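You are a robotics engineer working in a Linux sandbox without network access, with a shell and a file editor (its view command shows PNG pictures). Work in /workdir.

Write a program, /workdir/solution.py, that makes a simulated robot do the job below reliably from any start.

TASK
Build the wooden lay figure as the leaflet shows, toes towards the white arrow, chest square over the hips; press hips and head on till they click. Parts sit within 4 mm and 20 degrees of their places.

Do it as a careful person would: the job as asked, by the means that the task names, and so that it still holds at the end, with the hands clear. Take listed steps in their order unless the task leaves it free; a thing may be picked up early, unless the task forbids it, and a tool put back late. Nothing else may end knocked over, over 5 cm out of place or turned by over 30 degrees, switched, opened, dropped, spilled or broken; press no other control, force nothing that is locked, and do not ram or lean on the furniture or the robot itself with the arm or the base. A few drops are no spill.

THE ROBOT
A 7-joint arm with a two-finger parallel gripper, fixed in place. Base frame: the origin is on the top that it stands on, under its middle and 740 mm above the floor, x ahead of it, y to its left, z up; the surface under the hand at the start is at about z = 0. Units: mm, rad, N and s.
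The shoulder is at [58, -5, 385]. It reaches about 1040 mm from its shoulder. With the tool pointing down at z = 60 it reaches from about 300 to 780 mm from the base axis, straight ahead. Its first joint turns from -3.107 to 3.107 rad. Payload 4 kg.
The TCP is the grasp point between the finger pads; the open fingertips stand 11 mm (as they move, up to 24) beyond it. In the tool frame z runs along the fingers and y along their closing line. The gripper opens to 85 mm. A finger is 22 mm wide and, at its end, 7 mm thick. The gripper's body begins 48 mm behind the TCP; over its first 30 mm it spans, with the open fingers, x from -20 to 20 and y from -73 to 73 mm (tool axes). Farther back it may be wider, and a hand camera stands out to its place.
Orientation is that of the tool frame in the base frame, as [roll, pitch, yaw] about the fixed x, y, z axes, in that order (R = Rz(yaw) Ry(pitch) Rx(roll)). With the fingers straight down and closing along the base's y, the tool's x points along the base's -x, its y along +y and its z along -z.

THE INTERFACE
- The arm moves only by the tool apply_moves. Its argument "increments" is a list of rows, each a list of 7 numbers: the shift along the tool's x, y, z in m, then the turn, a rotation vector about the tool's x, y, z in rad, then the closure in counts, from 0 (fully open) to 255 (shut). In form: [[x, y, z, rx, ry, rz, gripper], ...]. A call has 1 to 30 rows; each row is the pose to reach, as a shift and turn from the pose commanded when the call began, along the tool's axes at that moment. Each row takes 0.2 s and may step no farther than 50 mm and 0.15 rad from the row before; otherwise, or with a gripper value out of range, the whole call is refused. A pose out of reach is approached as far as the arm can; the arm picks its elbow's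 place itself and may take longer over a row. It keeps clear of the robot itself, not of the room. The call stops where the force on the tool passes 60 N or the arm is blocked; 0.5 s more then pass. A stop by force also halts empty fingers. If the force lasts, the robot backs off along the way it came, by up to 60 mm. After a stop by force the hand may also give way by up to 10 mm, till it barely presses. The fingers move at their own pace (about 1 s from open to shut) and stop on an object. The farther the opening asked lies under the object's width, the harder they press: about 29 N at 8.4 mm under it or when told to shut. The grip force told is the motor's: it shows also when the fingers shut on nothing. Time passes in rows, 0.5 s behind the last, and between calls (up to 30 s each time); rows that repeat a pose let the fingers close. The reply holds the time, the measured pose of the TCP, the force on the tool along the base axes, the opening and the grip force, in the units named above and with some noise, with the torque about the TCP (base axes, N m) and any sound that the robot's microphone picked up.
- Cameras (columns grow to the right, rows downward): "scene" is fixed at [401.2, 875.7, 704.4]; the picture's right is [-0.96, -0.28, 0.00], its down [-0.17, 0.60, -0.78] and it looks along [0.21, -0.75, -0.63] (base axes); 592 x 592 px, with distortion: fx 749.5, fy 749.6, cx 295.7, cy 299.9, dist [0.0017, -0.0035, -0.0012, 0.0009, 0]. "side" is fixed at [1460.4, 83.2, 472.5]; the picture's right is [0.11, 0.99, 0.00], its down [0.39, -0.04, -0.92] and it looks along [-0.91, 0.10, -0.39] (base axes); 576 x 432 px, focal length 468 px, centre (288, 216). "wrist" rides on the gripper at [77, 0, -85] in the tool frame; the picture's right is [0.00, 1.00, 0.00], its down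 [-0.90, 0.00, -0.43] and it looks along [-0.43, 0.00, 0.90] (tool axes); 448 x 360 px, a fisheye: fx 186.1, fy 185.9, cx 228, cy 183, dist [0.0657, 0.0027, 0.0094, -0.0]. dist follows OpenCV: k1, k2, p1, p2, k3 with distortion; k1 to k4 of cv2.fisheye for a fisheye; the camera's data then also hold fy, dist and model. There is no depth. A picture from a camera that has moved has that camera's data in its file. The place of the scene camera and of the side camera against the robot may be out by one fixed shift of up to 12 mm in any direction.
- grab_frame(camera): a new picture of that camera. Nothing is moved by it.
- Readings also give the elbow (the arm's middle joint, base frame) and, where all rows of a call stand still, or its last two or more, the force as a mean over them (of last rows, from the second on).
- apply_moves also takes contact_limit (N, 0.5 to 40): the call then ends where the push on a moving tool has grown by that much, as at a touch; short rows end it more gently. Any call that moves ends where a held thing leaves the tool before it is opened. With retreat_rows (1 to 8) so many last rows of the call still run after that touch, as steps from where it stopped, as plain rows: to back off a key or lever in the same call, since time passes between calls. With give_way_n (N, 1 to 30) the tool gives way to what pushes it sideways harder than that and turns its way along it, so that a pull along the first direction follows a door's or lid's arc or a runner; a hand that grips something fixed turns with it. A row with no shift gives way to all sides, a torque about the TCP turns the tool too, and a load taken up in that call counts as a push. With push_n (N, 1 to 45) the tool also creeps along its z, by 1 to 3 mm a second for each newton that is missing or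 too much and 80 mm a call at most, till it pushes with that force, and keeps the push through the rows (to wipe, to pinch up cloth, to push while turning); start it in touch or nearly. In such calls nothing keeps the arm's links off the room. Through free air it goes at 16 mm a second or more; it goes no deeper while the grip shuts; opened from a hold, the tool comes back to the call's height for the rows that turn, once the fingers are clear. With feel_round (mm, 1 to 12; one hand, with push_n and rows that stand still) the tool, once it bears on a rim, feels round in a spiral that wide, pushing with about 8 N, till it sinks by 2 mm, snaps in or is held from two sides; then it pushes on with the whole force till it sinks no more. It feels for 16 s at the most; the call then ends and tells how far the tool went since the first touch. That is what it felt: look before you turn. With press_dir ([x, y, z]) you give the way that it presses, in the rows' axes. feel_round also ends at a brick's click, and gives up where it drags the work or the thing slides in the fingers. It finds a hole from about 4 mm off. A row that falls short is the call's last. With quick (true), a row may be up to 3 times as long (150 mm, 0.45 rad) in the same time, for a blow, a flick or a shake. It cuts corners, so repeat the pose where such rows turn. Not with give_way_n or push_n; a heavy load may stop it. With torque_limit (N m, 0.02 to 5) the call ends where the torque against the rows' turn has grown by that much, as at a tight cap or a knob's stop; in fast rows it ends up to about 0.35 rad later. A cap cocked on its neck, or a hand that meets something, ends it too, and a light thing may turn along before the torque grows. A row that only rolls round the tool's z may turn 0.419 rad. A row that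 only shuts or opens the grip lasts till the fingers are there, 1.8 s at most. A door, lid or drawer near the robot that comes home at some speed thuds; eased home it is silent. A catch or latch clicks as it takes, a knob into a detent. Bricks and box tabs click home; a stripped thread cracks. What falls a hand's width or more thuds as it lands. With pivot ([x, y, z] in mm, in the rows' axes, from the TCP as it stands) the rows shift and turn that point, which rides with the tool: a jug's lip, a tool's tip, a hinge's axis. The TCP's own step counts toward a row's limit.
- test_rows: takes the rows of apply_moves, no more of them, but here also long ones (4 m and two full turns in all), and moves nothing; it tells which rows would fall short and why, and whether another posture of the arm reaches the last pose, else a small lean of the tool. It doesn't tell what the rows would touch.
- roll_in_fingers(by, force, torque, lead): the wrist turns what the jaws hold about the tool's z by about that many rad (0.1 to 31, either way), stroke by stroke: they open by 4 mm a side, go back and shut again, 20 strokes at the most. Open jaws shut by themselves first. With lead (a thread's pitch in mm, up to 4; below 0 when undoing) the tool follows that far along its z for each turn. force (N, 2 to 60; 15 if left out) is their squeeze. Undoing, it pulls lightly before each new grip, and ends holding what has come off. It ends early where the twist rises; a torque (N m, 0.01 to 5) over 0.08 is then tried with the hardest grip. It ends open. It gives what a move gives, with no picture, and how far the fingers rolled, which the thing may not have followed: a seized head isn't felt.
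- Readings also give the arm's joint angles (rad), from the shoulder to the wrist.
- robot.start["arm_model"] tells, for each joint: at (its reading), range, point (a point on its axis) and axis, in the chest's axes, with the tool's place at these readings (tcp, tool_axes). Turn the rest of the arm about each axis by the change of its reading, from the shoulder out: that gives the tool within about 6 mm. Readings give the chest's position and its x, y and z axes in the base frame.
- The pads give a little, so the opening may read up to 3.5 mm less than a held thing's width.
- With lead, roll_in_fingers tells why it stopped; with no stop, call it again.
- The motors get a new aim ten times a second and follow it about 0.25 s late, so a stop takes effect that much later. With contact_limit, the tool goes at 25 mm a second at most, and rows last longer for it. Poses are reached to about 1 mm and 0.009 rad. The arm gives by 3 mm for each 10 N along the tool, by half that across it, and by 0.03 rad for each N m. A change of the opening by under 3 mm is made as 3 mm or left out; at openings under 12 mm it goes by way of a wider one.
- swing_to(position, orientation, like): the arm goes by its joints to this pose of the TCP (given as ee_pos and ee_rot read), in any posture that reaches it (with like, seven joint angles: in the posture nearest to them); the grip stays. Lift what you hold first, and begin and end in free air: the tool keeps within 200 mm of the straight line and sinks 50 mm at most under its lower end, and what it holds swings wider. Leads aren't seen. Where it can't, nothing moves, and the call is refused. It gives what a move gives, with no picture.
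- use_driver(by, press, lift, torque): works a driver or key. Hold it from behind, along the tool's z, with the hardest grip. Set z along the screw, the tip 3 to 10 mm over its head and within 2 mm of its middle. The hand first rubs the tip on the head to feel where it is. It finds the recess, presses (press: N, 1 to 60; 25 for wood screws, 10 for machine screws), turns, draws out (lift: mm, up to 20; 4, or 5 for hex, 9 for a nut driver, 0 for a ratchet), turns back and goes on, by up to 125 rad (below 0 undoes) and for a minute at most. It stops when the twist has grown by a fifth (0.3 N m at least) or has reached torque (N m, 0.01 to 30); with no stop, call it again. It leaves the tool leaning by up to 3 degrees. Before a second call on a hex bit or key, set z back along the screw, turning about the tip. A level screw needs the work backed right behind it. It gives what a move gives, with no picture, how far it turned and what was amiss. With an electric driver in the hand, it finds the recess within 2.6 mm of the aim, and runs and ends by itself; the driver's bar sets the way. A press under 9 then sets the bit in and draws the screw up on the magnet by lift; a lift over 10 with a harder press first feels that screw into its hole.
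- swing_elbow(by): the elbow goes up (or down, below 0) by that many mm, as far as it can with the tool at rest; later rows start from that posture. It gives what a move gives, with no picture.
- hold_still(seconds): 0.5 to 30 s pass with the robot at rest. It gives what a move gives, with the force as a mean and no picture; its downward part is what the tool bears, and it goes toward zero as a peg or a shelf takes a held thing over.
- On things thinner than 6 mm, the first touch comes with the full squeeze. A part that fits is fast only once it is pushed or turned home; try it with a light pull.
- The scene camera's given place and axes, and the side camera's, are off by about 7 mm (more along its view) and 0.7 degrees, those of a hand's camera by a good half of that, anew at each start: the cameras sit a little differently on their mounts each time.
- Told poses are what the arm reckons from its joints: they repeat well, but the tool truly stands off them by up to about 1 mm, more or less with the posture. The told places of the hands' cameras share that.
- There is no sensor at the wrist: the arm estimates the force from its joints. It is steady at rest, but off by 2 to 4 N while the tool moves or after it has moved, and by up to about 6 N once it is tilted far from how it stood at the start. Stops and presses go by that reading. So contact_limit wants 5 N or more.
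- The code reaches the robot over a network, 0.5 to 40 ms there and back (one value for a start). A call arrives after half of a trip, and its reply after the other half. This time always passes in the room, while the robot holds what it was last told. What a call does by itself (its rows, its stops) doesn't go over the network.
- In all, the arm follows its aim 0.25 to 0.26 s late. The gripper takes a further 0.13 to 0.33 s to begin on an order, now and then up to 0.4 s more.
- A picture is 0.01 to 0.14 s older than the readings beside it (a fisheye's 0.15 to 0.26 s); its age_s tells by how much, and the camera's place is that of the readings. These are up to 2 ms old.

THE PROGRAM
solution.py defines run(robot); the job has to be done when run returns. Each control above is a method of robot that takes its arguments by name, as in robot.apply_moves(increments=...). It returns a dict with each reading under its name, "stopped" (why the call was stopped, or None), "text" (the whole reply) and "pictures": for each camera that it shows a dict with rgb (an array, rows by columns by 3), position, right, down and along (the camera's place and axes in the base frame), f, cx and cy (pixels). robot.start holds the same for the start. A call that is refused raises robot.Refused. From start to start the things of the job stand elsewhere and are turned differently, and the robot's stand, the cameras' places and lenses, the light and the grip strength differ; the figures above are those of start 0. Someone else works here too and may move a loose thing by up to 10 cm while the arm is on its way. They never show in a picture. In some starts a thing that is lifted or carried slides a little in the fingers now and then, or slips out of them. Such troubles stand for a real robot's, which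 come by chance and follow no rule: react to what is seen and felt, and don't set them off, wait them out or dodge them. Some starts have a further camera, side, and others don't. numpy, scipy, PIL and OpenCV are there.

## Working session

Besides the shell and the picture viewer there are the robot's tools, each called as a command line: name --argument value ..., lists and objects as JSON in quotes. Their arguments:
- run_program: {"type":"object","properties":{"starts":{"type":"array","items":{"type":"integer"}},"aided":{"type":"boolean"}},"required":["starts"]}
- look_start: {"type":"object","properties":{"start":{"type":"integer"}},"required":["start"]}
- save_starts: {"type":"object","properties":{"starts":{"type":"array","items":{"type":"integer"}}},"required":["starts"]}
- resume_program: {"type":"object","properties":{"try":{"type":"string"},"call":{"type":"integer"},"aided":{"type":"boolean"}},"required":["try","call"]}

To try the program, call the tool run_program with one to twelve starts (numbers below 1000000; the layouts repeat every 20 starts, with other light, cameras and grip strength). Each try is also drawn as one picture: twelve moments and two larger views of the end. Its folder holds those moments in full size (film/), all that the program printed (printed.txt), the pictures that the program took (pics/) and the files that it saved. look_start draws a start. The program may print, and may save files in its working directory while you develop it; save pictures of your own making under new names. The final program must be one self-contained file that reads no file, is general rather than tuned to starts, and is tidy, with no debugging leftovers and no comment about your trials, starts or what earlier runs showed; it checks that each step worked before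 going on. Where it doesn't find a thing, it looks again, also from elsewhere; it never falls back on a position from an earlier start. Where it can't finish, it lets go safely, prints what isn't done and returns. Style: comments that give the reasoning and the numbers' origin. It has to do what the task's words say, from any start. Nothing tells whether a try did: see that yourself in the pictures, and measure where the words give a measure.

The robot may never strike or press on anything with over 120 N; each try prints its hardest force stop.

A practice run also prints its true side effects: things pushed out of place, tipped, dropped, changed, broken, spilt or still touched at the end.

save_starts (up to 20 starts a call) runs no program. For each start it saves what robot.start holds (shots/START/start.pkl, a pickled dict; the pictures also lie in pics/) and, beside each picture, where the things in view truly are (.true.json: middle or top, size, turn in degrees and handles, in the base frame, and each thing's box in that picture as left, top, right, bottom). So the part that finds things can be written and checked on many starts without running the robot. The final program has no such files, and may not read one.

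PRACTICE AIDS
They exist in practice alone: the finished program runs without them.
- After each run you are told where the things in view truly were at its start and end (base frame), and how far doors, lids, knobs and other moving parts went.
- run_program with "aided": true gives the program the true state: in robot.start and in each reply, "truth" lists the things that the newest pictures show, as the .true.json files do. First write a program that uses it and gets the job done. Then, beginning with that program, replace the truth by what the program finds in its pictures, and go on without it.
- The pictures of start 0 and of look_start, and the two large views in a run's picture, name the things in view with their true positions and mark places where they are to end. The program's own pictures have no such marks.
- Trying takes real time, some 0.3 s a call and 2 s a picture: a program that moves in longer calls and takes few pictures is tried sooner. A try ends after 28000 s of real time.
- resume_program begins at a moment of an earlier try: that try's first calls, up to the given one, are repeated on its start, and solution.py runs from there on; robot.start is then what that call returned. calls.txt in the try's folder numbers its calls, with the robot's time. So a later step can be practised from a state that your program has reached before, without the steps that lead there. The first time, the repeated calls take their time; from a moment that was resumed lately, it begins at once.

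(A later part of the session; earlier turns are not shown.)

run_program --starts '[80,83,85,86,88,89,93,95,96,84,91]' --aided true

```text
start 80: the program ran to its end; ended at 987 s after 728 calls; force stops 0; side effects: none; picture: runs/018_start80/film.png
truly, at the start (base frame, mm): figure shin middle [659.0, -14.0, 40.0], turned 5.0 degrees; figure thigh middle [731.0, 8.0, 37.0], turned 80.0 degrees; figure shin middle [360.0, 139.0, 40.0], turned -128.0 degrees; figure thigh middle [474.0, 167.0, 37.0], turned 123.0 degrees; figure waist ball middle [709.0, -71.0, 17.0], turned -115.0 degrees; figure chest middle [677.0, 147.0, 34.0], turned 23.0 degrees; figure arm middle [543.0, 395.0, 6.0], turned -155.0 degrees; figure arm middle [517.0, 310.0, 15.0], turned -48.0 degrees; figure hips middle [877.0, 11.0, 15.0], turned 58.0 degrees; figure head middle [335.0, 343.0, 14.0], turned -179.0 degrees; lay figure leaflet middle [383.0, -112.0, 133.0], turned 138.0 degrees; yellow t-shirt middle [789.0, -344.0, 32.0], its own corners (two of the hem, then the upper outer ends) [[718.0, -294.0, 2.0], [786.0, -335.0, 1.0], [753.0, -448.0, 1.0], [801.0, -251.0, 1.0]], the middle of its top edge [832.0, -427.0, 2.0], 21% lying open; figure stand middle [562.0, 95.0, 80.0], turned 135.0 degrees
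truly, at the end (base frame, mm): figure shin middle [579.0, 94.0, 56.0], turned 134.0 degrees; figure thigh middle [553.0, 105.0, 115.0], turned -29.0 degrees; figure shin middle [561.0, 112.0, 56.0], turned 135.0 degrees; figure thigh middle [572.0, 87.0, 115.0], turned 137.0 degrees; figure waist ball middle [563.0, 96.0, 179.0], turned -83.0 degrees; figure chest middle [563.0, 96.0, 212.0], turned -45.0 degrees; figure arm middle [584.0, 75.0, 196.0], turned -43.0 degrees; figure arm middle [542.0, 116.0, 196.0], turned 132.0 degrees; figure hips middle [562.0, 95.0, 194.0], turned 133.0 degrees; figure head middle [563.0, 95.0, 260.0], turned 167.0 degrees; lay figure leaflet middle [383.0, -112.0, 133.0], turned 138.0 degrees; figure stand middle [562.0, 95.0, 80.0], turned 135.0 degrees; lay figure board middle [576.0, 110.0, 55.0], turned 135.0 degrees
The figure is built.
1039 845

start 83: the program ran to its end; ended at 1112 s after 800 calls; force stops 0; side effects: none; picture: runs/018_start83/film.png
truly, at the start (base frame, mm): figure shin middle [409.0, 123.0, 40.0], turned -178.0 degrees; figure thigh middle [367.0, 101.0, 37.0], turned -73.0 degrees; figure shin middle [331.0, 266.0, 31.0], turned -74.0 degrees; figure thigh middle [354.0, 383.0, 37.0], turned 52.0 degrees; figure waist ball middle [488.0, 124.0, 17.0], turned 29.0 degrees; figure chest middle [584.0, 330.0, 34.0], turned 126.0 degrees; figure arm middle [510.0, 539.0, 16.0], turned -150.0 degrees; figure arm middle [382.0, 626.0, 15.0], turned -169.0 degrees; figure hips middle [626.0, 99.0, 16.0], turned -6.0 degrees; figure head middle [506.0, 610.0, 22.0], turned -2.0 degrees; yellow t-shirt middle [314.0, -101.0, 32.0], its own corners (two of the hem, then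 the upper outer ends) [[300.0, -16.0, 2.0], [318.0, -93.0, 1.0], [216.0, -149.0, 1.0], [388.0, -44.0, 1.0]], the middle of its top edge [287.0, -191.0, 2.0], 21% lying open
truly, at the end (base frame, mm): figure shin middle [477.0, 357.0, 56.0], turned 89.0 degrees; figure thigh middle [466.0, 383.0, 115.0], turned 33.0 degrees; figure shin middle [476.0, 383.0, 56.0], turned 92.0 degrees; figure thigh middle [466.0, 357.0, 115.0], turned 142.0 degrees; figure waist ball middle [466.0, 371.0, 179.0], turned -135.0 degrees; figure chest middle [466.0, 371.0, 212.0], turned 87.0 degrees; figure arm middle [465.0, 341.0, 196.0], turned -93.0 degrees; figure arm middle [468.0, 400.0, 196.0], turned 85.0 degrees; figure hips middle [466.0, 370.0, 194.0], turned 90.0 degrees; figure head middle [466.0, 371.0, 260.0], turned -75.0 degrees; lay figure leaflet middle [179.0, 372.0, 133.0], turned 86.0 degrees; figure stand middle [466.0, 370.0, 80.0], turned 90.0 degrees; lay figure board middle [485.0, 370.0, 55.0], turned 90.0 degrees
The figure is built.
1187 951

start 85: the program ran to its end; ended at 1052 s after 797 calls; force stops 0; side effects: none; picture: runs/018_start85/film.png
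truly, at the start (base frame, mm): figure shin middle [741.0, -51.0, 40.0], turned 150.0 degrees; figure thigh middle [762.0, -208.0, 37.0], turned -37.0 degrees; figure shin middle [544.0, 146.0, 40.0], turned 42.0 degrees; figure thigh middle [572.0, -125.0, 37.0], turned 101.0 degrees; figure waist ball middle [862.0, -114.0, 17.0], turned 59.0 degrees; figure chest middle [663.0, 109.0, 34.0], turned -167.0 degrees; figure arm middle [261.0, 180.0, 14.0], turned 40.0 degrees; figure arm middle [505.0, 231.0, 15.0], turned -132.0 degrees; figure hips middle [747.0, -271.0, 15.0], turned 71.0 degrees; figure head middle [383.0, 221.0, 21.0], turned 128.0 degrees; figure stand middle [562.0, 25.0, 80.0], turned 135.0 degrees; lay figure board middle [576.0, 39.0, 55.0], turned 135.0 degrees; lay figure leaflet middle [397.0, -189.0, 133.0], turned 128.0 degrees
truly, at the end (base frame, mm): figure shin middle [561.0, 41.0, 56.0], turned 137.0 degrees; figure thigh middle [554.0, 33.0, 115.0], turned -178.0 degrees; figure shin middle [580.0, 23.0, 56.0], turned 136.0 degrees; figure thigh middle [572.0, 16.0, 115.0], turned -164.0 degrees; figure waist ball middle [563.0, 25.0, 179.0], turned -18.0 degrees; figure chest middle [564.0, 25.0, 212.0], turned 138.0 degrees; figure arm middle [542.0, 45.0, 196.0], turned 136.0 degrees; figure arm middle [585.0, 5.0, 196.0], turned -44.0 degrees; figure hips middle [563.0, 24.0, 194.0], turned 136.0 degrees; figure head middle [564.0, 24.0, 260.0], turned -103.0 degrees; figure stand middle [563.0, 24.0, 80.0], turned 136.0 degrees; lay figure leaflet middle [397.0, -189.0, 133.0], turned 128.0 degrees; lay figure board middle [576.0, 39.0, 55.0], turned 135.0 degrees
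truly, parts that move: brown mailer right front ear turns from 90 (shut) to 0 (open) degrees: -0 at the start, -0 to -0 on the way, -0 at the end; brown mailer front wall turns from 90 (shut) to 0 (open) degrees: 0 at the start, 0 to 0 on the way, 0 at the end; brown mailer left front ear turns from 90 (shut) to 0 (open) degrees: -0 at the start, -0 to -0 on the way, -0 at the end
Setback: a swing ended early (the held thing left the tool; the commanded pose is now the measured one).
Setback: the thigh slipped out of the fingers.
solution.py:2274: UserWarning: Gimbal lock detected. Setting third angle to zero since it is not possible to uniquely determine all angles.
  self.driver.swing(route)
The figure is built.
1127 950

start 86: the program ran to its end; ended at 925 s after 683 calls; force stops 0; side effects: none; picture: runs/018_start86/film.png
truly, at the start (base frame, mm): figure shin middle [606.0, 30.0, 40.0], turned 130.0 degrees; figure thigh middle [379.0, 120.0, 37.0], turned 79.0 degrees; figure shin middle [614.0, 413.0, 40.0], turned 88.0 degrees; figure thigh middle [633.0, 360.0, 28.0], turned -148.0 degrees; figure waist ball middle [574.0, -45.0, 17.0], turned -154.0 degrees; figure chest middle [617.0, 291.0, 34.0], turned -51.0 degrees; figure arm middle [657.0, 461.0, 6.0], turned -159.0 degrees; figure arm middle [382.0, 470.0, 15.0], turned -19.0 degrees; figure hips middle [347.0, 2.0, 15.0], turned -168.0 degrees; figure head middle [533.0, 480.0, 21.0], turned -65.0 degrees; lay figure leaflet middle [196.0, 330.0, 133.0], turned 100.0 degrees; figure stand middle [465.0, 270.0, 80.0], turned 90.0 degrees; lay figure board middle [485.0, 270.0, 55.0], turned 90.0 degrees
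truly, at the end (base frame, mm): figure shin middle [477.0, 282.0, 56.0], turned 89.0 degrees; figure thigh middle [466.0, 282.0, 115.0], turned -70.0 degrees; figure shin middle [476.0, 257.0, 56.0], turned 92.0 degrees; figure thigh middle [466.0, 257.0, 115.0], turned 62.0 degrees; figure waist ball middle [466.0, 269.0, 179.0], turned 116.0 degrees; figure chest middle [466.0, 269.0, 212.0], turned -89.0 degrees; figure arm middle [466.0, 240.0, 196.0], turned -89.0 degrees; figure arm middle [466.0, 299.0, 196.0], turned 86.0 degrees; figure hips middle [466.0, 269.0, 194.0], turned 90.0 degrees; figure head middle [466.0, 270.0, 260.0], turned 105.0 degrees; figure stand middle [466.0, 269.0, 80.0], turned 90.0 degrees; lay figure leaflet middle [196.0, 330.0, 133.0], turned 100.0 degrees; lay figure board middle [485.0, 270.0, 55.0], turned 90.0 degrees
truly, parts that move: brown mailer front wall turns from 90 (shut) to 0 (open) degrees: 0 at the start, 0 to 0 on the way, 0 at the end; brown mailer right front ear turns from 90 (shut) to 0 (open) degrees: -0 at the start, -0 to -0 on the way, -0 at the end; brown mailer right outer wall turns from 90 (shut) to 0 (open) degrees: -0 at the start, -0 to -0 on the way, -0 at the end
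Setback: the head does not lie as was thought.
The figure is built.
987 796

start 88: the program ran to its end; ended at 1388 s after 995 calls; force stops 0; side effects: none; picture: runs/018_start88/film.png
truly, at the start (base frame, mm): figure shin middle [593.0, 126.0, 40.0], turned 66.0 degrees; figure thigh middle [648.0, 43.0, 10.0], turned -94.0 degrees; figure shin middle [447.0, 162.0, 40.0], turned 10.0 degrees; figure thigh middle [586.0, 388.0, 37.0], turned 121.0 degrees; figure waist ball middle [484.0, -40.0, 17.0], turned -87.0 degrees; figure chest middle [611.0, 311.0, 34.0], turned -179.0 degrees; figure arm middle [437.0, 475.0, 15.0], turned -130.0 degrees; figure arm middle [524.0, 461.0, 15.0], turned -157.0 degrees; figure hips middle [347.0, -48.0, 17.0], turned -116.0 degrees; figure head middle [503.0, 553.0, 21.0], turned -12.0 degrees; yellow t-shirt middle [314.0, -201.0, 32.0], its own corners (two of the hem, then the upper outer ends) [[300.0, -116.0, 2.0], [318.0, -193.0, 1.0], [216.0, -249.0, 1.0], [388.0, -144.0, 1.0]], the middle of its top edge [286.0, -291.0, 2.0], 20% lying open; figure stand middle [465.0, 270.0, 80.0], turned 90.0 degrees; lay figure board middle [485.0, 270.0, 55.0], turned 90.0 degrees
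truly, at the end (base frame, mm): figure shin middle [476.0, 257.0, 56.0], turned 90.0 degrees; figure thigh middle [464.0, 257.0, 115.0], turned -26.0 degrees; figure shin middle [475.0, 283.0, 56.0], turned 92.0 degrees; figure thigh middle [465.0, 283.0, 115.0], turned -103.0 degrees; figure waist ball middle [465.0, 270.0, 179.0], turned -41.0 degrees; figure chest middle [465.0, 270.0, 212.0], turned 93.0 degrees; figure arm middle [467.0, 240.0, 196.0], turned -85.0 degrees; figure arm middle [463.0, 299.0, 196.0], turned 96.0 degrees; figure hips middle [465.0, 270.0, 194.0], turned -89.0 degrees; figure head middle [465.0, 270.0, 260.0], turned -75.0 degrees; figure stand middle [465.0, 270.0, 80.0], turned 90.0 degrees; lay figure leaflet middle [184.0, 348.0, 133.0], turned 75.0 degrees; lay figure board middle [485.0, 270.0, 55.0], turned 90.0 degrees
Setback: a swing ended early (the held thing left the tool; the commanded pose is now the measured one).
Setback: the arm slipped out of the fingers.
Setback: the arm does not lie as was thought.
Setback: a swing ended early (the held thing left the tool; the commanded pose is now the measured one).
Setback: the arm slipped out of the fingers.
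Setback: a swing ended early (the held thing left the tool; the commanded pose is now the measured one).
Setback: the arm slipped out of the fingers.
Setback: the head does not lie as was thought.
The figure is built.
1387 1133

start 89: the program ran to its end; ended at 1577 s after 1143 calls; force stops 0; side effects: none; picture: runs/018_start89/film.png
truly, at the start (base frame, mm): figure shin middle [438.0, 69.0, 40.0], turned -63.0 degrees; figure thigh middle [517.0, 128.0, 37.0], turned 162.0 degrees; figure shin middle [361.0, 377.0, 40.0], turned 81.0 degrees; figure thigh middle [476.0, 416.0, 37.0], turned -53.0 degrees; figure waist ball middle [469.0, -6.0, 17.0], turned -114.0 degrees; figure chest middle [604.0, 290.0, 34.0], turned 116.0 degrees; figure arm middle [436.0, 476.0, 15.0], turned 96.0 degrees; figure arm middle [616.0, 427.0, 14.0], turned -36.0 degrees; figure hips middle [602.0, 18.0, 16.0], turned 92.0 degrees; figure head middle [496.0, 613.0, 13.0], turned 73.0 degrees; figure stand middle [465.0, 270.0, 80.0], turned 90.0 degrees; lay figure board middle [485.0, 270.0, 55.0], turned 90.0 degrees
truly, at the end (base frame, mm): figure shin middle [476.0, 258.0, 56.0], turned 89.0 degrees; figure thigh middle [466.0, 258.0, 115.0], turned -107.0 degrees; figure shin middle [476.0, 285.0, 56.0], turned 99.0 degrees; figure thigh middle [466.0, 284.0, 115.0], turned -41.0 degrees; figure waist ball middle [465.0, 271.0, 179.0], turned -27.0 degrees; figure chest middle [465.0, 271.0, 212.0], turned 90.0 degrees; figure arm middle [466.0, 301.0, 196.0], turned 87.0 degrees; figure arm middle [465.0, 242.0, 196.0], turned -91.0 degrees; figure hips middle [465.0, 271.0, 194.0], turned -90.0 degrees; figure head middle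 [464.0, 272.0, 260.0], turned -122.0 degrees; figure stand middle [465.0, 271.0, 80.0], turned 90.0 degrees; lay figure board middle [485.0, 270.0, 55.0], turned 90.0 degrees
Setback: a swing ended early (the held thing left the tool; the commanded pose is now the measured one).
Setback: the arm slipped out of the fingers.
Setback: the robot refused a swing (it found no way there; nothing moved).
Setback: the arm does not lie as was thought.
Setback: something has been moved.
The figure is built.
1636 1375

start 93: the program ran to its end; ended at 1121 s after 815 calls; force stops 0; side effects: none; picture: runs/018_start93/film.png
truly, at the start (base frame, mm): figure shin middle [663.0, -134.0, 40.0], turned 1.0 degrees; figure thigh middle [742.0, -136.0, 37.0], turned -162.0 degrees; figure shin middle [560.0, -23.0, 40.0], turned 122.0 degrees; figure thigh middle [685.0, 65.0, 37.0], turned -122.0 degrees; figure waist ball middle [872.0, -71.0, 8.0], turned -20.0 degrees; figure chest middle [614.0, 229.0, 34.0], turned 102.0 degrees; figure arm middle [267.0, 221.0, 14.0], turned 104.0 degrees; figure arm middle [513.0, 354.0, 11.0], turned -113.0 degrees; figure hips middle [597.0, -63.0, 23.0], turned -140.0 degrees; figure head middle [319.0, 359.0, 12.0], turned 87.0 degrees; figure stand middle [562.0, 96.0, 80.0], turned 135.0 degrees; lay figure board middle [576.0, 110.0, 55.0], turned 135.0 degrees; lay figure leaflet middle [395.0, -160.0, 133.0], turned 119.0 degrees
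truly, at the end (base frame, mm): figure shin middle [579.0, 94.0, 56.0], turned 134.0 degrees; figure thigh middle [553.0, 105.0, 115.0], turned 144.0 degrees; figure shin middle [560.0, 113.0, 56.0], turned 142.0 degrees; figure thigh middle [571.0, 87.0, 115.0], turned -164.0 degrees; figure waist ball middle [562.0, 96.0, 179.0], turned 126.0 degrees; figure chest middle [562.0, 96.0, 212.0], turned -46.0 degrees; figure arm middle [542.0, 117.0, 196.0], turned 133.0 degrees; figure arm middle [583.0, 75.0, 196.0], turned -42.0 degrees; figure hips middle [562.0, 96.0, 194.0], turned 135.0 degrees; figure head middle [562.0, 95.0, 260.0], turned -106.0 degrees; figure stand middle [562.0, 96.0, 80.0], turned 135.0 degrees; lay figure board middle [576.0, 110.0, 55.0], turned 135.0 degrees
Setback: the ball does not lie as was thought.
solution.py:2274: UserWarning: Gimbal lock detected. Setting third angle to zero since it is not possible to uniquely determine all angles.
  self.driver.swing(route)
The figure is built.
1197 996

start 95: the program ran to its end; ended at 1196 s after 874 calls; force stops 0; side effects: none; picture: runs/018_start95/film.png
truly, at the start (base frame, mm): figure shin middle [363.0, 128.0, 40.0], turned 71.0 degrees; figure thigh middle [645.0, 141.0, 28.0], turned -83.0 degrees; figure shin middle [362.0, 302.0, 40.0], turned -127.0 degrees; figure thigh middle [455.0, 477.0, 37.0], turned 118.0 degrees; figure waist ball middle [579.0, 79.0, 17.0], turned -115.0 degrees; figure chest middle [617.0, 385.0, 34.0], turned -26.0 degrees; figure arm middle [601.0, 699.0, 14.0], turned -32.0 degrees; figure arm middle [397.0, 568.0, 15.0], turned 56.0 degrees; figure hips middle [371.0, 198.0, 14.0], turned 97.0 degrees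; figure head middle [520.0, 671.0, 21.0], turned 3.0 degrees; lay figure leaflet middle [162.0, 397.0, 133.0], turned 88.0 degrees; figure stand middle [465.0, 370.0, 80.0], turned 90.0 degrees; lay figure board middle [485.0, 370.0, 55.0], turned 90.0 degrees; folded yellow t-shirt middle [320.0, 850.0, 37.0], turned 91.0 degrees; folded yellow t-shirt middle [310.0, 846.0, 16.0], turned 89.0 degrees; shirt board middle [315.0, 845.0, 3.0], turned 90.0 degrees
truly, at the end (base frame, mm): figure shin middle [478.0, 383.0, 56.0], turned 90.0 degrees; figure thigh middle [468.0, 383.0, 115.0], turned 20.0 degrees; figure shin middle [478.0, 357.0, 56.0], turned 87.0 degrees; figure thigh middle [468.0, 358.0, 115.0], turned -151.0 degrees; figure waist ball middle [468.0, 371.0, 179.0], turned 47.0 degrees; figure chest middle [468.0, 370.0, 212.0], turned -88.0 degrees; figure arm middle [468.0, 400.0, 196.0], turned 87.0 degrees; figure arm middle [469.0, 341.0, 196.0], turned -90.0 degrees; figure hips middle [468.0, 370.0, 194.0], turned 90.0 degrees; figure head middle [468.0, 371.0, 260.0], turned -104.0 degrees; figure stand middle [468.0, 370.0, 80.0], turned 90.0 degrees
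truly, parts that move: brown mailer front wall turns from 90 (shut) to 0 (open) degrees: 0 at the start, 0 to 0 on the way, 0 at the end; brown mailer right front ear turns from 90 (shut) to 0 (open) degrees: -0 at the start, -0 to -0 on the way, -0 at the end; brown mailer right outer wall turns from 90 (shut) to 0 (open) degrees: -0 at the start, -0 to -0 on the way, -0 at the end; brown mailer right inner wall turns from 90 (shut) to 0 (open) degrees: -0 at the start, -0 to -0 on the way, -0 at the end
Setback: the arm did not find its way in.
The figure is built.
1314 1107

start 96: the program ran to its end; ended at 1742 s after 1188 calls; force stops 0; side effects: none; picture: runs/018_start96/film.png
truly, at the start (base frame, mm): figure shin middle [583.0, 146.0, 40.0], turned -36.0 degrees; figure thigh middle [602.0, 57.0, 37.0], turned 163.0 degrees; figure shin middle [528.0, 515.0, 40.0], turned -155.0 degrees; figure thigh middle [586.0, 492.0, 37.0], turned -65.0 degrees; figure waist ball middle [530.0, 147.0, 17.0], turned -103.0 degrees; figure chest middle [585.0, 338.0, 34.0], turned -174.0 degrees; figure arm middle [308.0, 666.0, 6.0], turned -6.0 degrees; figure arm middle [401.0, 680.0, 15.0], turned 16.0 degrees; figure hips middle [620.0, 229.0, 14.0], turned -107.0 degrees; figure head middle [475.0, 633.0, 21.0], turned 147.0 degrees; lay figure leaflet middle [181.0, 363.0, 133.0], turned 100.0 degrees; figure stand middle [465.0, 370.0, 80.0], turned 90.0 degrees; lay figure board middle [485.0, 370.0, 55.0], turned 90.0 degrees
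truly, at the end (base frame, mm): figure shin middle [475.0, 357.0, 56.0], turned 92.0 degrees; figure thigh middle [465.0, 357.0, 115.0], turned -92.0 degrees; figure shin middle [476.0, 382.0, 56.0], turned 90.0 degrees; figure thigh middle [465.0, 382.0, 115.0], turned 145.0 degrees; figure waist ball middle [465.0, 369.0, 179.0], turned -42.0 degrees; figure chest middle [466.0, 370.0, 212.0], turned -89.0 degrees; figure arm middle [464.0, 399.0, 196.0], turned 97.0 degrees; figure arm middle [467.0, 340.0, 196.0], turned -87.0 degrees; figure hips middle [465.0, 370.0, 194.0], turned 90.0 degrees; figure head middle [466.0, 369.0, 259.0], turned -104.0 degrees; lay figure leaflet middle [181.0, 363.0, 133.0], turned 100.0 degrees; figure stand middle [465.0, 370.0, 80.0], turned 90.0 degrees; lay figure board middle [485.0, 370.0, 55.0], turned 90.0 degrees
Setback: the arm slipped out of the fingers.
Setback: the fingers did not get hold of the arm.
Setback: something has been moved.
Setback: something has been moved.
Setback: the arm slipped out of the fingers.
Setback: a swing ended early (the held thing left the tool; the commanded pose is now the measured one).
Setback: the arm slipped out of the fingers.
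Setback: the arm slipped out of the fingers.
Setback: the head does not lie as was thought.
Setback: the fingers did not get hold of the head.
Setback: the head does not lie as was thought.
Setback: the head does not lie as was thought.
The figure is built.
1717 1356

start 84: the program ran to its end; ended at 1132 s after 807 calls; force stops 0; side effects: none; picture: runs/018_start84/film.png
truly, at the start (base frame, mm): figure shin middle [684.0, -166.0, 40.0], turned -167.0 degrees; figure thigh middle [818.0, 50.0, 37.0], turned 33.0 degrees; figure shin middle [211.0, 214.0, 9.0], turned 10.0 degrees; figure thigh middle [402.0, 129.0, 37.0], turned -87.0 degrees; figure waist ball middle [859.0, -57.0, 17.0], turned 33.0 degrees; figure chest middle [620.0, 234.0, 34.0], turned -166.0 degrees; figure arm middle [505.0, 363.0, 20.0], turned -92.0 degrees; figure arm middle [475.0, 371.0, 13.0], turned 104.0 degrees; figure hips middle [733.0, -12.0, 19.0], turned -130.0 degrees; figure head middle [318.0, 355.0, 12.0], turned 150.0 degrees; folded yellow t-shirt middle [121.0, 332.0, 37.0], turned 136.0 degrees; folded yellow t-shirt middle [116.0, 322.0, 16.0], turned 134.0 degrees; shirt board middle [120.0, 325.0, 3.0], turned 135.0 degrees
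truly, at the end (base frame, mm): figure shin middle [579.0, 94.0, 56.0], turned 136.0 degrees; figure thigh middle [553.0, 105.0, 115.0], turned -162.0 degrees; figure shin middle [560.0, 113.0, 56.0], turned 138.0 degrees; figure thigh middle [572.0, 86.0, 115.0], turned 49.0 degrees; figure waist ball middle [563.0, 96.0, 179.0], turned -27.0 degrees; figure chest middle [562.0, 96.0, 212.0], turned -46.0 degrees; figure arm middle [583.0, 75.0, 196.0], turned -42.0 degrees; figure arm middle [542.0, 118.0, 196.0], turned 131.0 degrees; figure hips middle [563.0, 96.0, 194.0], turned 135.0 degrees; figure head middle [563.0, 96.0, 259.0], turned 121.0 degrees; figure stand middle [563.0, 96.0, 80.0], turned 135.0 degrees; lay figure leaflet middle [397.0, -144.0, 133.0], turned 143.0 degrees; lay figure board middle [576.0, 110.0, 55.0], turned 135.0 degrees
The figure is built.
1181 979

start 91: the program ran to its end; ended at 1020 s after 743 calls; force stops 0; side effects: none; picture: runs/018_start91/film.png
truly, at the start (base frame, mm): figure shin middle [556.0, 218.0, 40.0], turned -78.0 degrees; figure thigh middle [367.0, 105.0, 37.0], turned -31.0 degrees; figure shin middle [268.0, 303.0, 9.0], turned -2.0 degrees; figure thigh middle [312.0, 438.0, 37.0], turned 124.0 degrees; figure waist ball middle [499.0, 122.0, 17.0], turned -85.0 degrees; figure chest middle [529.0, 493.0, 34.0], turned 177.0 degrees; figure arm middle [394.0, 620.0, 15.0], turned -41.0 degrees; figure arm middle [327.0, 675.0, 14.0], turned -45.0 degrees; figure hips middle [355.0, 269.0, 19.0], turned 107.0 degrees; figure head middle [486.0, 707.0, 21.0], turned -28.0 degrees; yellow t-shirt middle [264.0, -51.0, 32.0], its own corners (two of the hem, then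 the upper outer ends) [[250.0, 34.0, 2.0], [268.0, -43.0, 1.0], [166.0, -99.0, 1.0], [338.0, 6.0, 1.0]], the middle of its top edge [237.0, -141.0, 2.0], 21% lying open; figure stand middle [415.0, 420.0, 80.0], turned 90.0 degrees; lay figure board middle [435.0, 420.0, 55.0], turned 90.0 degrees
truly, at the end (base frame, mm): figure shin middle [426.0, 407.0, 56.0], turned 91.0 degrees; figure thigh middle [416.0, 433.0, 115.0], turned -149.0 degrees; figure shin middle [426.0, 434.0, 56.0], turned 100.0 degrees; figure thigh middle [416.0, 407.0, 115.0], turned 168.0 degrees; figure waist ball middle [415.0, 420.0, 179.0], turned 21.0 degrees; figure chest middle [416.0, 420.0, 212.0], turned -92.0 degrees; figure arm middle [416.0, 449.0, 196.0], turned 89.0 degrees; figure arm middle [414.0, 390.0, 196.0], turned -93.0 degrees; figure hips middle [416.0, 420.0, 194.0], turned 90.0 degrees; figure head middle [415.0, 421.0, 260.0], turned -75.0 degrees; figure stand middle [416.0, 420.0, 80.0], turned 90.0 degrees; lay figure leaflet middle [115.0, 479.0, 133.0], turned 92.0 degrees; lay figure board middle [435.0, 420.0, 55.0], turned 90.0 degrees
The figure is built.
1117 894
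```

```bash
cd /workdir; cat w/sm.py; for s in 88 96 89; do echo == $s; grep -n "PLAN\|PUT\|MEND\|TROUBLE\|LOST\|found\|width\|hold\|take" runs/018_start$s/notes.txt | awk -F: '{print $2 $3}' | sed -n '/PLAN arm/,$p' | cut -c1-150; done
```

```text
import sys,re,glob,os
# compact story of a run: plans, probes, presses, troubles
for run in sorted(os.path.basename(d) for a in sys.argv[1:] for d in glob.glob('/workdir/runs/'+a+'*')):
    out=[];pr=0;push=None
    for l in open(f'/workdir/runs/{run}/notes.txt'):
        w=l.split()
        if len(w)<2: continue
        k=w[1]
        if k=='probe': pr+=1; continue
        if k=='push': push=w[4]; continue
        if pr>1: out.append('p%d'%pr)
        pr=0
        if k=='PLAN': out.append('| %s %s%s %s'%(w[0],w[2][:5] if w[3] in('Seat','Place') else '','>B' if w[3]=='Place' else '',w[-3]))
        elif k=='pressed': out.append('%s@%s'%('click' if w[2]=='True' else 'NOCLICK',push))
        elif k=='seated' and float(w[4])<.85: out.append('ok%s'%w[4])
        elif k in('TROUBLE','LOST','MEND','REVIEW','END','DROP','PUT'): out.append('[%s %s]'%(w[0],' '.join(w[1+(k=='TROUBLE'):])[:60]))
        elif k=='found' and int(w[0])>80: out.append('found '+w[2])
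    p=open(f'/workdir/runs/{run}/printed.txt').read()
    print(run,' '.join(out),p[-600:] if 'Traceback' in p else '')
== 88
487 PLAN arm Place c4.9(1.1 0.4) L1,1 d0 o24-12
504 take arm 3 0.97 [ 0.27  0.49 -0.53] [-0.36  0.89  0.01]
508  width 12.5 12.0 18.7 [0.36 0.32 0.3 ] [0.07 0.17 0.11]
511  hold 0.96 171.0 [ 0.18  0.45 -0.58] [-0.35  0.56 -0.77] 12.5
516  hold 0.98 169.0 [-0.34  0.22 -0.07] [-0.03  0.01 -0.13] 12.5
519 PLAN arm Seat c3.4(1.9 1.5) L58,30 d12 o40-28
536 take arm 3 0.98 [ 0.38 -0.38 -0.14] [-0.11 -0.66 -0.48]
540  width 28.5 28.4 18.9 [-0.32 -0.03  0.02] [0.14 0.   0.02]
543  hold 0.81 129.0 [ 0.63 -1.31  0.18] [ 3.55 -0.19 -2.26] 28.5
556  hold 0.97 132.0 [0.24 0.28 0.16] [0.11 0.95 0.03] 28.5
559  hold 0.92 132.0 [-0.02  0.05 -0.05] [-0.16  0.03 -0.23] 28.5
575 PLAN arm Place c6.4(1.8 0.4) L8,8 d0 o24-12
591 take arm 3 0.99 [ 0.3   0.45 -0.38] [-0.16  0.97 -0.1 ]
595  width 12.5 12.0 17.6 [-0.39  0.32 -0.33] [-0.17 -0.19 -0.  ]
598  hold 0.91 161.0 [-0.94 -0.08 -0.6 ] [ 0.    0.65 -1.02] 12.5
601 TROUBLE a swing ended early (the held thing left the tool; the commanded pose is now the measured one) 
603 LOST arm
603 TROUBLE the arm slipped out of the fingers 
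619 found arm 0.96 [451.6  433.12  15.84] [0.04 1.   0.03]
619 PLAN arm Place c6.2(1.5 0.3) L2,1 d0 o24-12
636 take arm 3 0.14 [ 60.71 -53.31  -1.99] [-118.11 -134.99   14.14]
636 LOST arm
636 TROUBLE the arm does not lie as was thought 
653 found arm 0.98 [526.49 380.01  16.15] [0.05 1.   0.03]
653 PLAN arm Place c5.8(1.0 0.3) L3,1 d0 o40-28
671 take arm 3 0.98 [0.4  0.18 0.34] [ 1.62 -1.34 -0.03]
675  width 29.4 28.4 21.5 [ 0.2  -0.13 -0.2 ] [-0.23 -0.07 -0.02]
678  hold 0.97 116.0 [-0.42  1.33 -0.31] [ 0.   -0.03 -2.21] 29.4
682 TROUBLE a swing ended early (the held thing left the tool; the commanded pose is now the measured one) 
684 LOST arm
684 TROUBLE the arm slipped out of the fingers 
701 found arm 0.97 [495.76 136.96  15.59] [0.01 1.   0.03]
701 PLAN arm Place c6.2(1.5 0.2) L1,1 d0 o24-12
715 take arm 3 0.98 [ 0.24 -0.29  0.36] [-1.84 -0.22 -0.15]
719  width 12.5 12.0 15.9 [-0.52  0.29 -0.15] [ 0.26 -0.04  0.03]
722  hold 0.96 168.0 [ 0.25  0.1  -0.85] [-0.34  0.57  0.5 ] 12.5
725 TROUBLE a swing ended early (the held thing left the tool; the commanded pose is now the measured one) 
727 LOST arm
727 TROUBLE the arm slipped out of the fingers 
744 found arm 0.95 [665.5  370.03   6.83] [ 0.02 -1.    0.02]
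744 PLAN arm Place c7.0(2.0 0.6) L13,13 d0 o25-13
758 take arm 3 0.94 [ 0.54 -0.39  1.09] [-2.13 -2.18  0.18]
762  width 12.8 12.6 18.6 [-0.32 -0.53 -0.38] [-0.17 -0.05  0.23]
765  hold 0.74 90.0 [0.98 0.44 0.01] [-0.08 -0.13  0.15] 12.8
771  hold 0.98 95.0 [0.1  0.19 0.41] [-0.02  0.48 -0.08] 12.8
774 PLAN arm Seat c4.6(2.6 2.0) L58,30 d12 o40-28
788 take arm 3 0.99 [ 0.03  0.19 -0.2 ] [-0.75  0.53  0.48]
792  width 28.2 28.4 21.5 [ 0.13  0.24 -0.39] [0.09 0.2  0.18]
795  hold 0.98 122.0 [0.54 0.   0.37] [-0.9   0.87  0.61] 28.2
806  hold 0.97 129.0 [ 0.12  0.17 -0.18] [ 0.17 -0.11  0.11] 28.2
809  hold 0.99 130.0 [ 0.09  0.05 -0.07] [-0.04  0.06 -0.08] 28.2
823 MEND chest 0.0 5.64 False
823 PLAN c0.0(0.0 0.0) L0,0 d0 o47-35
834 PLAN head Seat c1.7(1.0 0.7) L0,74 d0 o40-28
850 take head 3 0.92 [0.62 0.19 2.13] [ 2.49 -3.6  -0.77]
850 TROUBLE the head does not lie as was thought 
850 PLAN head Seat c2.2(1.5 0.7) L5,74 d0 o40-28
864 take head 3 0.94 [ 0.3  -0.09 -0.29] [ 0.02 -0.07 -0.17]
868  width 27.5 27.8 18.2 [-0.28  0.05 -0.17] [ 0.02 -0.03  0.16]
871  hold 0.84 56.0 [0.01 0.87 0.12] [-0.03  0.09 -0.13] 27.5
884  hold 0.9 57.0 [ 0.2  -0.23  0.13] [-0.01 -0.14 -0.03] 27.5
887  hold 0.79 54.0 [0.02 0.12 0.03] [-0.02  0.28 -0.06] 27.5
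937 MEND arm 0.0 -9.58 False
937 PLAN c0.8(0.6 0.2) L2,2 d0 o26-14
955  width 14.1 14.4 18.0 [-0.6   0.51  0.22] [ 0.01  0.12 -0.24]
== 96
431 PLAN arm Seat c3.9(2.2 1.7) L50,37 d12 o40-28
448 take arm 3 0.97 [-0.68 -1.06 -0.71] [ 0.48 -2.27 -0.16]
452  width 28.1 28.4 21.3 [-0.64 -0.14  0.19] [-0.26 -0.05  0.17]
455 LOST arm
455 TROUBLE the arm slipped out of the fingers 
469 found arm 0.96 [304.33 666.67   7.55] [0.01 1.   0.02]
469 PLAN arm Seat c3.9(2.2 1.7) L51,37 d12 o40-28
486 take arm 3 0.97 [-0.18 -0.73 -0.91] [0.06 0.04 0.16]
490  width 18.8 28.4 0.0 [ 0.08 -0.18 -0.45] [ 0.04  0.14 -0.08]
492 TROUBLE the fingers did not get hold of the arm 
492 PLAN arm Seat c4.2(2.3 1.9) L51,37 d12 o40-28
496 LOST arm
496 TROUBLE something has been moved 
512 found arm 0.93 [247.33 659.64   7.16] [0.06 1.   0.02]
512 PLAN arm Place c5.2(1.4 0.2) L3,1 d0 o40-28
527 take arm 3 0.95 [-0.31 -0.46  0.13] [ 0.84  3.75 -0.22]
531  width 30.0 28.4 25.0 [ 0.37 -0.34  0.51] [ 0.06  0.08 -0.2 ]
534  hold 0.98 200.0 [ 0.19 -0.44  0.83] [ 0.29  0.71 -1.61] 30.0
540  hold 0.97 205.0 [-0.23 -1.32 -0.01] [ 0.54 -0.37 -3.97] 29.0
543 PLAN arm Seat c3.5(1.9 1.6) L58,30 d12 o40-28
548 LOST arm
548 TROUBLE something has been moved 
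562 found arm 0.94 [539.7   99.6   16.43] [-0.    1.    0.03]
562 PLAN arm Seat c3.8(2.1 1.7) L58,30 d12 o36-28
576 take arm 3 0.96 [-0.07 -0.56 -1.43] [ 0.29 -0.64  0.39]
580  width 28.4 28.4 21.2 [-0.12 -0.1  -0.16] [ 0.02 -0.    0.12]
583 LOST arm
583 TROUBLE the arm slipped out of the fingers 
597 found arm 0.93 [536.95  96.24  16.65] [0.01 1.   0.02]
597 PLAN arm Seat c3.7(1.6 2.1) L28,60 d12 o40-28
613 take arm 3 0.97 [ 0.08 -0.39 -0.5 ] [-0.24 -0.55  0.12]
617  width 29.0 28.4 22.9 [-0.1   0.01 -0.66] [ 0.21  0.09 -0.04]
620  hold 0.89 86.0 [-0.62  1.22  0.07] [-5.42 -1.84 -1.18] 28.4
622 TROUBLE a swing ended early (the held thing left the tool; the commanded pose is now the measured one) 
624 LOST arm
624 TROUBLE the arm slipped out of the fingers 
675 found arm 0.97 [621.44 -53.09   7.38] [-0.01  1.    0.02]
675 PLAN arm Seat c4.8(2.7 2.1) L51,37 d12 o40-28
690 take arm 3 0.94 [ 0.7   0.82 -0.42] [-0.7   3.25  0.08]
694  width 28.1 28.4 20.9 [-0.43 -0.22 -0.07] [ 0.07 -0.14  0.14]
697  hold 0.98 133.0 [0.51 0.87 0.12] [ 0.9  -0.85 -0.58] 28.1
711  hold 0.97 131.0 [-0.39 -0.05 -0.18] [ 0.17 -1.2   0.03] 28.1
714  hold 0.92 130.0 [ 0.07 -0.02  0.27] [-0.2  -0.04  0.06] 28.1
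727 PLAN arm Place c4.4(3.0 1.3) L26,26 d4 o23-11
741 take arm 3 0.98 [-0.25 -0.27 -1.1 ] [ 0.34 -2.69 -0.12]
745  width 10.9 11.0 19.7 [ 0.15 -0.24 -0.62] [-0.12 -0.2  -0.02]
748  hold 0.87 15.0 [0. 0. 0.] [-0. -0.  0.] 10.9
758 LOST arm
758 TROUBLE the arm slipped out of the fingers 
812 found arm 0.99 [325.97 666.35  11.62] [-0.01 -0.99  0.12]
812 PLAN arm Place c5.5(1.5 0.4) L0,6 d0 o40-28
827 take arm 3 0.98 [-0.52  0.16 -0.62] [-2.13  1.05 -0.43]
831  width 29.7 28.4 23.1 [-0.32 -0.01  1.03] [ 0.08  0.28 -0.19]
834  hold 0.9 119.0 [ 0.48 -0.76  0.28] [0.5  0.08 3.42] 29.7
839  hold 0.94 117.0 [ 0.07 -0.09 -0.02] [-0.1   0.09  0.02] 29.7
842 PLAN arm Seat c3.7(2.1 1.6) L58,30 d12 o40-28
858 take arm 3 0.99 [-0.61  0.13 -0.94] [-1.02  1.34 -0.86]
862  width 28.7 28.4 21.4 [-0.33  0.15  0.16] [ 0.04 -0.28 -0.01]
865  hold 0.95 130.0 [ 0.24 -0.32  0.08] [-0.82  0.03  0.53] 28.7
876  hold 0.94 131.0 [-0.06  0.19 -0.32] [-0.24 -0.17  0.07] 28.7
879  hold 0.99 132.0 [ 0.25  0.05 -0.16] [ 0.11 -0.3  -0.01] 28.7
892 PLAN head Seat c3.6(2.9 0.6) L14,75 d0 o40-28
907 take head 3 0.95 [ 1.5   1.8  -3.92] [ 2.59 -8.85 -1.  ]
907 TROUBLE the head does not lie as was thought 
907 PLAN head Seat c3.2(2.7 0.5) L13,67 d0 o40-28
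921 take head 3 0.92 [-0.77 -4.3   6.34] [-6.58 11.2   6.47]
923  width 39.6 27.8 0.1 [  1.66 -10.6   42.32] [ 4.36 -6.83 -4.34]
925 TROUBLE the fingers did not get hold of the head 
925 PLAN head Seat c3.8(3.1 0.7) L12,82 d0 o40-28
939 take head 3 0.94 [ 1.9  -4.42  8.69] [-9.66 14.99  9.77]
939 TROUBLE the head does not lie as was thought 
939 PLAN head Place c5.3(3.8 0.8) L16,32 d0 o40-28
953 take head 3 0.97 [ -1.61   6.58 -11.85] [  8.17 -21.76 -12.89]
953 TROUBLE the head does not lie as was thought 
953 PLAN head Seat c3.6(2.9 0.8) L14,75 d0 o40-28
967 take head 3 0.92 [-0.44 -0.54  1.39] [-1.34  3.29  0.72]
971  width 28.1 27.8 20.8 [0.5  0.55 0.21] [ 0.19  0.02 -0.07]
974  hold 0.63 71.0 [0.78 0.08 0.63] [-0.17  0.08  0.63] 28.1
991  hold 0.75 69.0 [-0.1   0.62 -0.11] [-0.02 -0.04  0.06] 27.7
994  hold 0.72 70.0 [-0.4  -0.19 -0.41] [-0.01 -0.16  0.04] 27.7
1052 MEND chest 0.0 -7.14 False
1052 PLAN c1.1(0.8 0.3) L44,44 d0 o47-35
1070  width 34.3 34.6 21.1 [ 0.09 -0.13  0.11] [ 0.04 -0.12  0.12]
1110 MEND arm 0.0 7.79 False
1110 PLAN c0.7(0.5 0.2) L2,2 d0 o26-14
1124 MEND arm 0.0 13.63 False
1124 PLAN c0.7(0.5 0.2) L2,2 d0 o26-14
1143  width 13.9 14.4 21.6 [ 0.26 -0.33 -0.31] [-0.01 -0.07  0.13]
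== 89
481 PLAN arm Seat c4.8(1.3 3.5) L12,74 d10 o40-28
498 take arm 3 0.99 [-1.46  4.02 -0.55] [-1.87 -1.57 -5.89]
502  width 28.8 28.4 22.3 [0.22 0.75 0.91] [-0.08  0.03  0.01]
505  hold 0.81 101.0 [ 0.33  1.46 -0.17] [-0.93  0.25 -3.22] 28.8
506 TROUBLE a swing ended early (the held thing left the tool; the commanded pose is now the measured one) 
508 LOST arm
508 TROUBLE the arm slipped out of the fingers 
522 found arm 0.92 [634.61 470.29   6.25] [0.04 1.   0.03]
522 PLAN arm Seat c5.9(2.2 3.7) L13,74 d10 o40-28
538 take arm 3 0.98 [ 0.03 -0.26 -0.33] [ 2.64  0.11 -0.1 ]
542  width 28.8 28.4 21.5 [0.46 0.17 1.29] [ 0.16 -0.06 -0.13]
545  hold 0.99 110.0 [0.45 0.88 0.18] [-1.32 -0.61 -2.14] 28.8
559  hold 0.92 103.0 [0.04 0.01 0.14] [-0.06 -0.07  0.14] 28.8
562  hold 0.96 109.0 [-0.14 -0.16  0.07] [ 0.07  0.05 -0.13] 28.8
576 PLAN arm Place c7.2(2.8 0.2) L13,13 d0 o21-13
595 take arm 3 0.94 [ 0.22 -0.08  0.61] [ 0.2  -1.78 -0.05]
599  width 12.5 12.6 21.0 [-0.35  0.05 -0.28] [ 0.06 -0.17  0.21]
602  hold 0.99 82.0 [-0.34 -0.04  0.06] [ 0.2   0.2  -0.29] 12.5
605  hold 0.98 83.0 [ 0.01  0.09 -0.18] [ 0.11 -0.25 -0.16] 12.5
608 PLAN arm Seat c4.3(1.9 2.4) L58,30 d12 o40-28
622 take arm 3 0.99 [-0.73 -0.58 -0.99] [-0.07 -1.64 -0.35]
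626  width 28.8 28.4 22.0 [ 0.3  -0.05  0.55] [ 0.19  0.   -0.11]
629  hold 0.98 127.0 [-0.2   0.02 -0.35] [ 1.31 -0.15 -0.33] 28.8
642  hold 0.97 116.0 [1.11 0.55 0.42] [-0.21 -2.03  0.06] 28.2
645  hold 0.97 121.0 [ 0.01 -0.08 -0.05] [-0.02  0.11 -0.05] 28.2
664 PLAN head Place c2.0(1.3 0.1) L20,20 d0 o56-44
679 take head 3 0.97 [-0.51 -0.26  0.39] [-0.04  1.51  1.55]
683  width 44.2 43.89 25.8 [-0.02  0.13 -0.16] [-0.04  0.24 -0.06]
686  hold 0.9 80.0 [ 1.   -0.1   0.33] [ 0.65  0.25 -0.81] 44.2
692  hold 0.71 76.0 [ 0.36 -0.25  0.54] [ 0.4   0.19 -0.6 ] 44.2
695 PLAN head Seat c0.6(0.2 0.4) L15,59 d0 o40-28
709 take head 3 0.95 [-1.6   0.23  1.76] [-2.36  2.67 -4.03]
713  width 27.2 27.8 25.7 [-0.26  0.48 -0.34] [-0.1   0.11  0.13]
716  hold 0.94 51.0 [-0.14 -0.55 -0.23] [-0.07 -0.44 -0.12] 27.2
728  hold 1.0 51.0 [ 0.37 -0.    0.16] [-0.03 -0.06 -0.05] 27.2
731  hold 0.98 51.0 [-0.    0.03  0.02] [-0.    0.1  -0.01] 27.2
842 LOST head
892 TROUBLE the robot refused a swing (it found no way there; nothing moved) 
935 found head 0.93 [338.44 248.03  15.26] [ 0.    0.94 -0.34]
935 MEND chest 0.0 -6.62 False
935 PLAN c0.2(0.1 0.1) L14,14 d0 o47-35
953  width 34.6 34.6 24.8 [-0.31  0.05 -0.55] [-0.05 -0.17 -0.15]
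965 MEND arm 0.0 -20.0 False
965 PLAN c1.0(0.8 0.2) L9,9 d0 o26-14
976 TROUBLE the arm does not lie as was thought 
976 MEND arm 0.0 -20.26 False
976 PLAN c1.3(0.9 0.4) L2,2 d0 o26-14
991  width 14.1 14.4 18.2 [ 0.01 -0.33 -0.03] [-0.03 -0.09 -0.11]
1003 PLAN head Place c1.4(0.5 0.2) L2,36 d0 o40-28
1020 take head 3 0.78 [0.11 0.07 0.64] [-0.15  0.22  0.34]
1024  width 28.2 27.8 22.6 [ 0.04 -0.41 -0.11] [-0.16 -0.16 -0.09]
1027  hold 0.69 67.0 [0.58 0.06 0.23] [-0.32  0.26 -0.79] 28.2
1032  hold 0.65 68.0 [ 0.02  1.04 -0.03] [ 0.72 -0.08  1.74] 28.2
1035 PLAN head Seat c0.7(0.3 0.4) L15,60 d0 o40-28
1040 LOST head
1040 TROUBLE something has been moved 
1052 found head 0.95 [489.04  22.22  22.53] [0.   0.98 0.19]
1052 PLAN head Seat c0.9(0.4 0.5) L19,60 d0 o40-28
1067 take head 3 0.96 [-0.25  0.01  0.23] [ 0.27  0.27 -1.15]
1071  width 28.5 27.8 21.0 [-0.65 -0.08  0.19] [ 0.03  0.18 -0.05]
1074  hold 0.87 60.0 [-0.1  -0.45 -0.12] [-0.04 -0.22 -0.06] 28.5
1086  hold 1.0 55.0 [-0.34  0.02 -0.46] [ 0.   -0.13  0.01] 28.2
1089  hold 1.0 48.0 [-0.84 -0.02 -0.54] [-0.06  0.63 -0.11] 27.5
```

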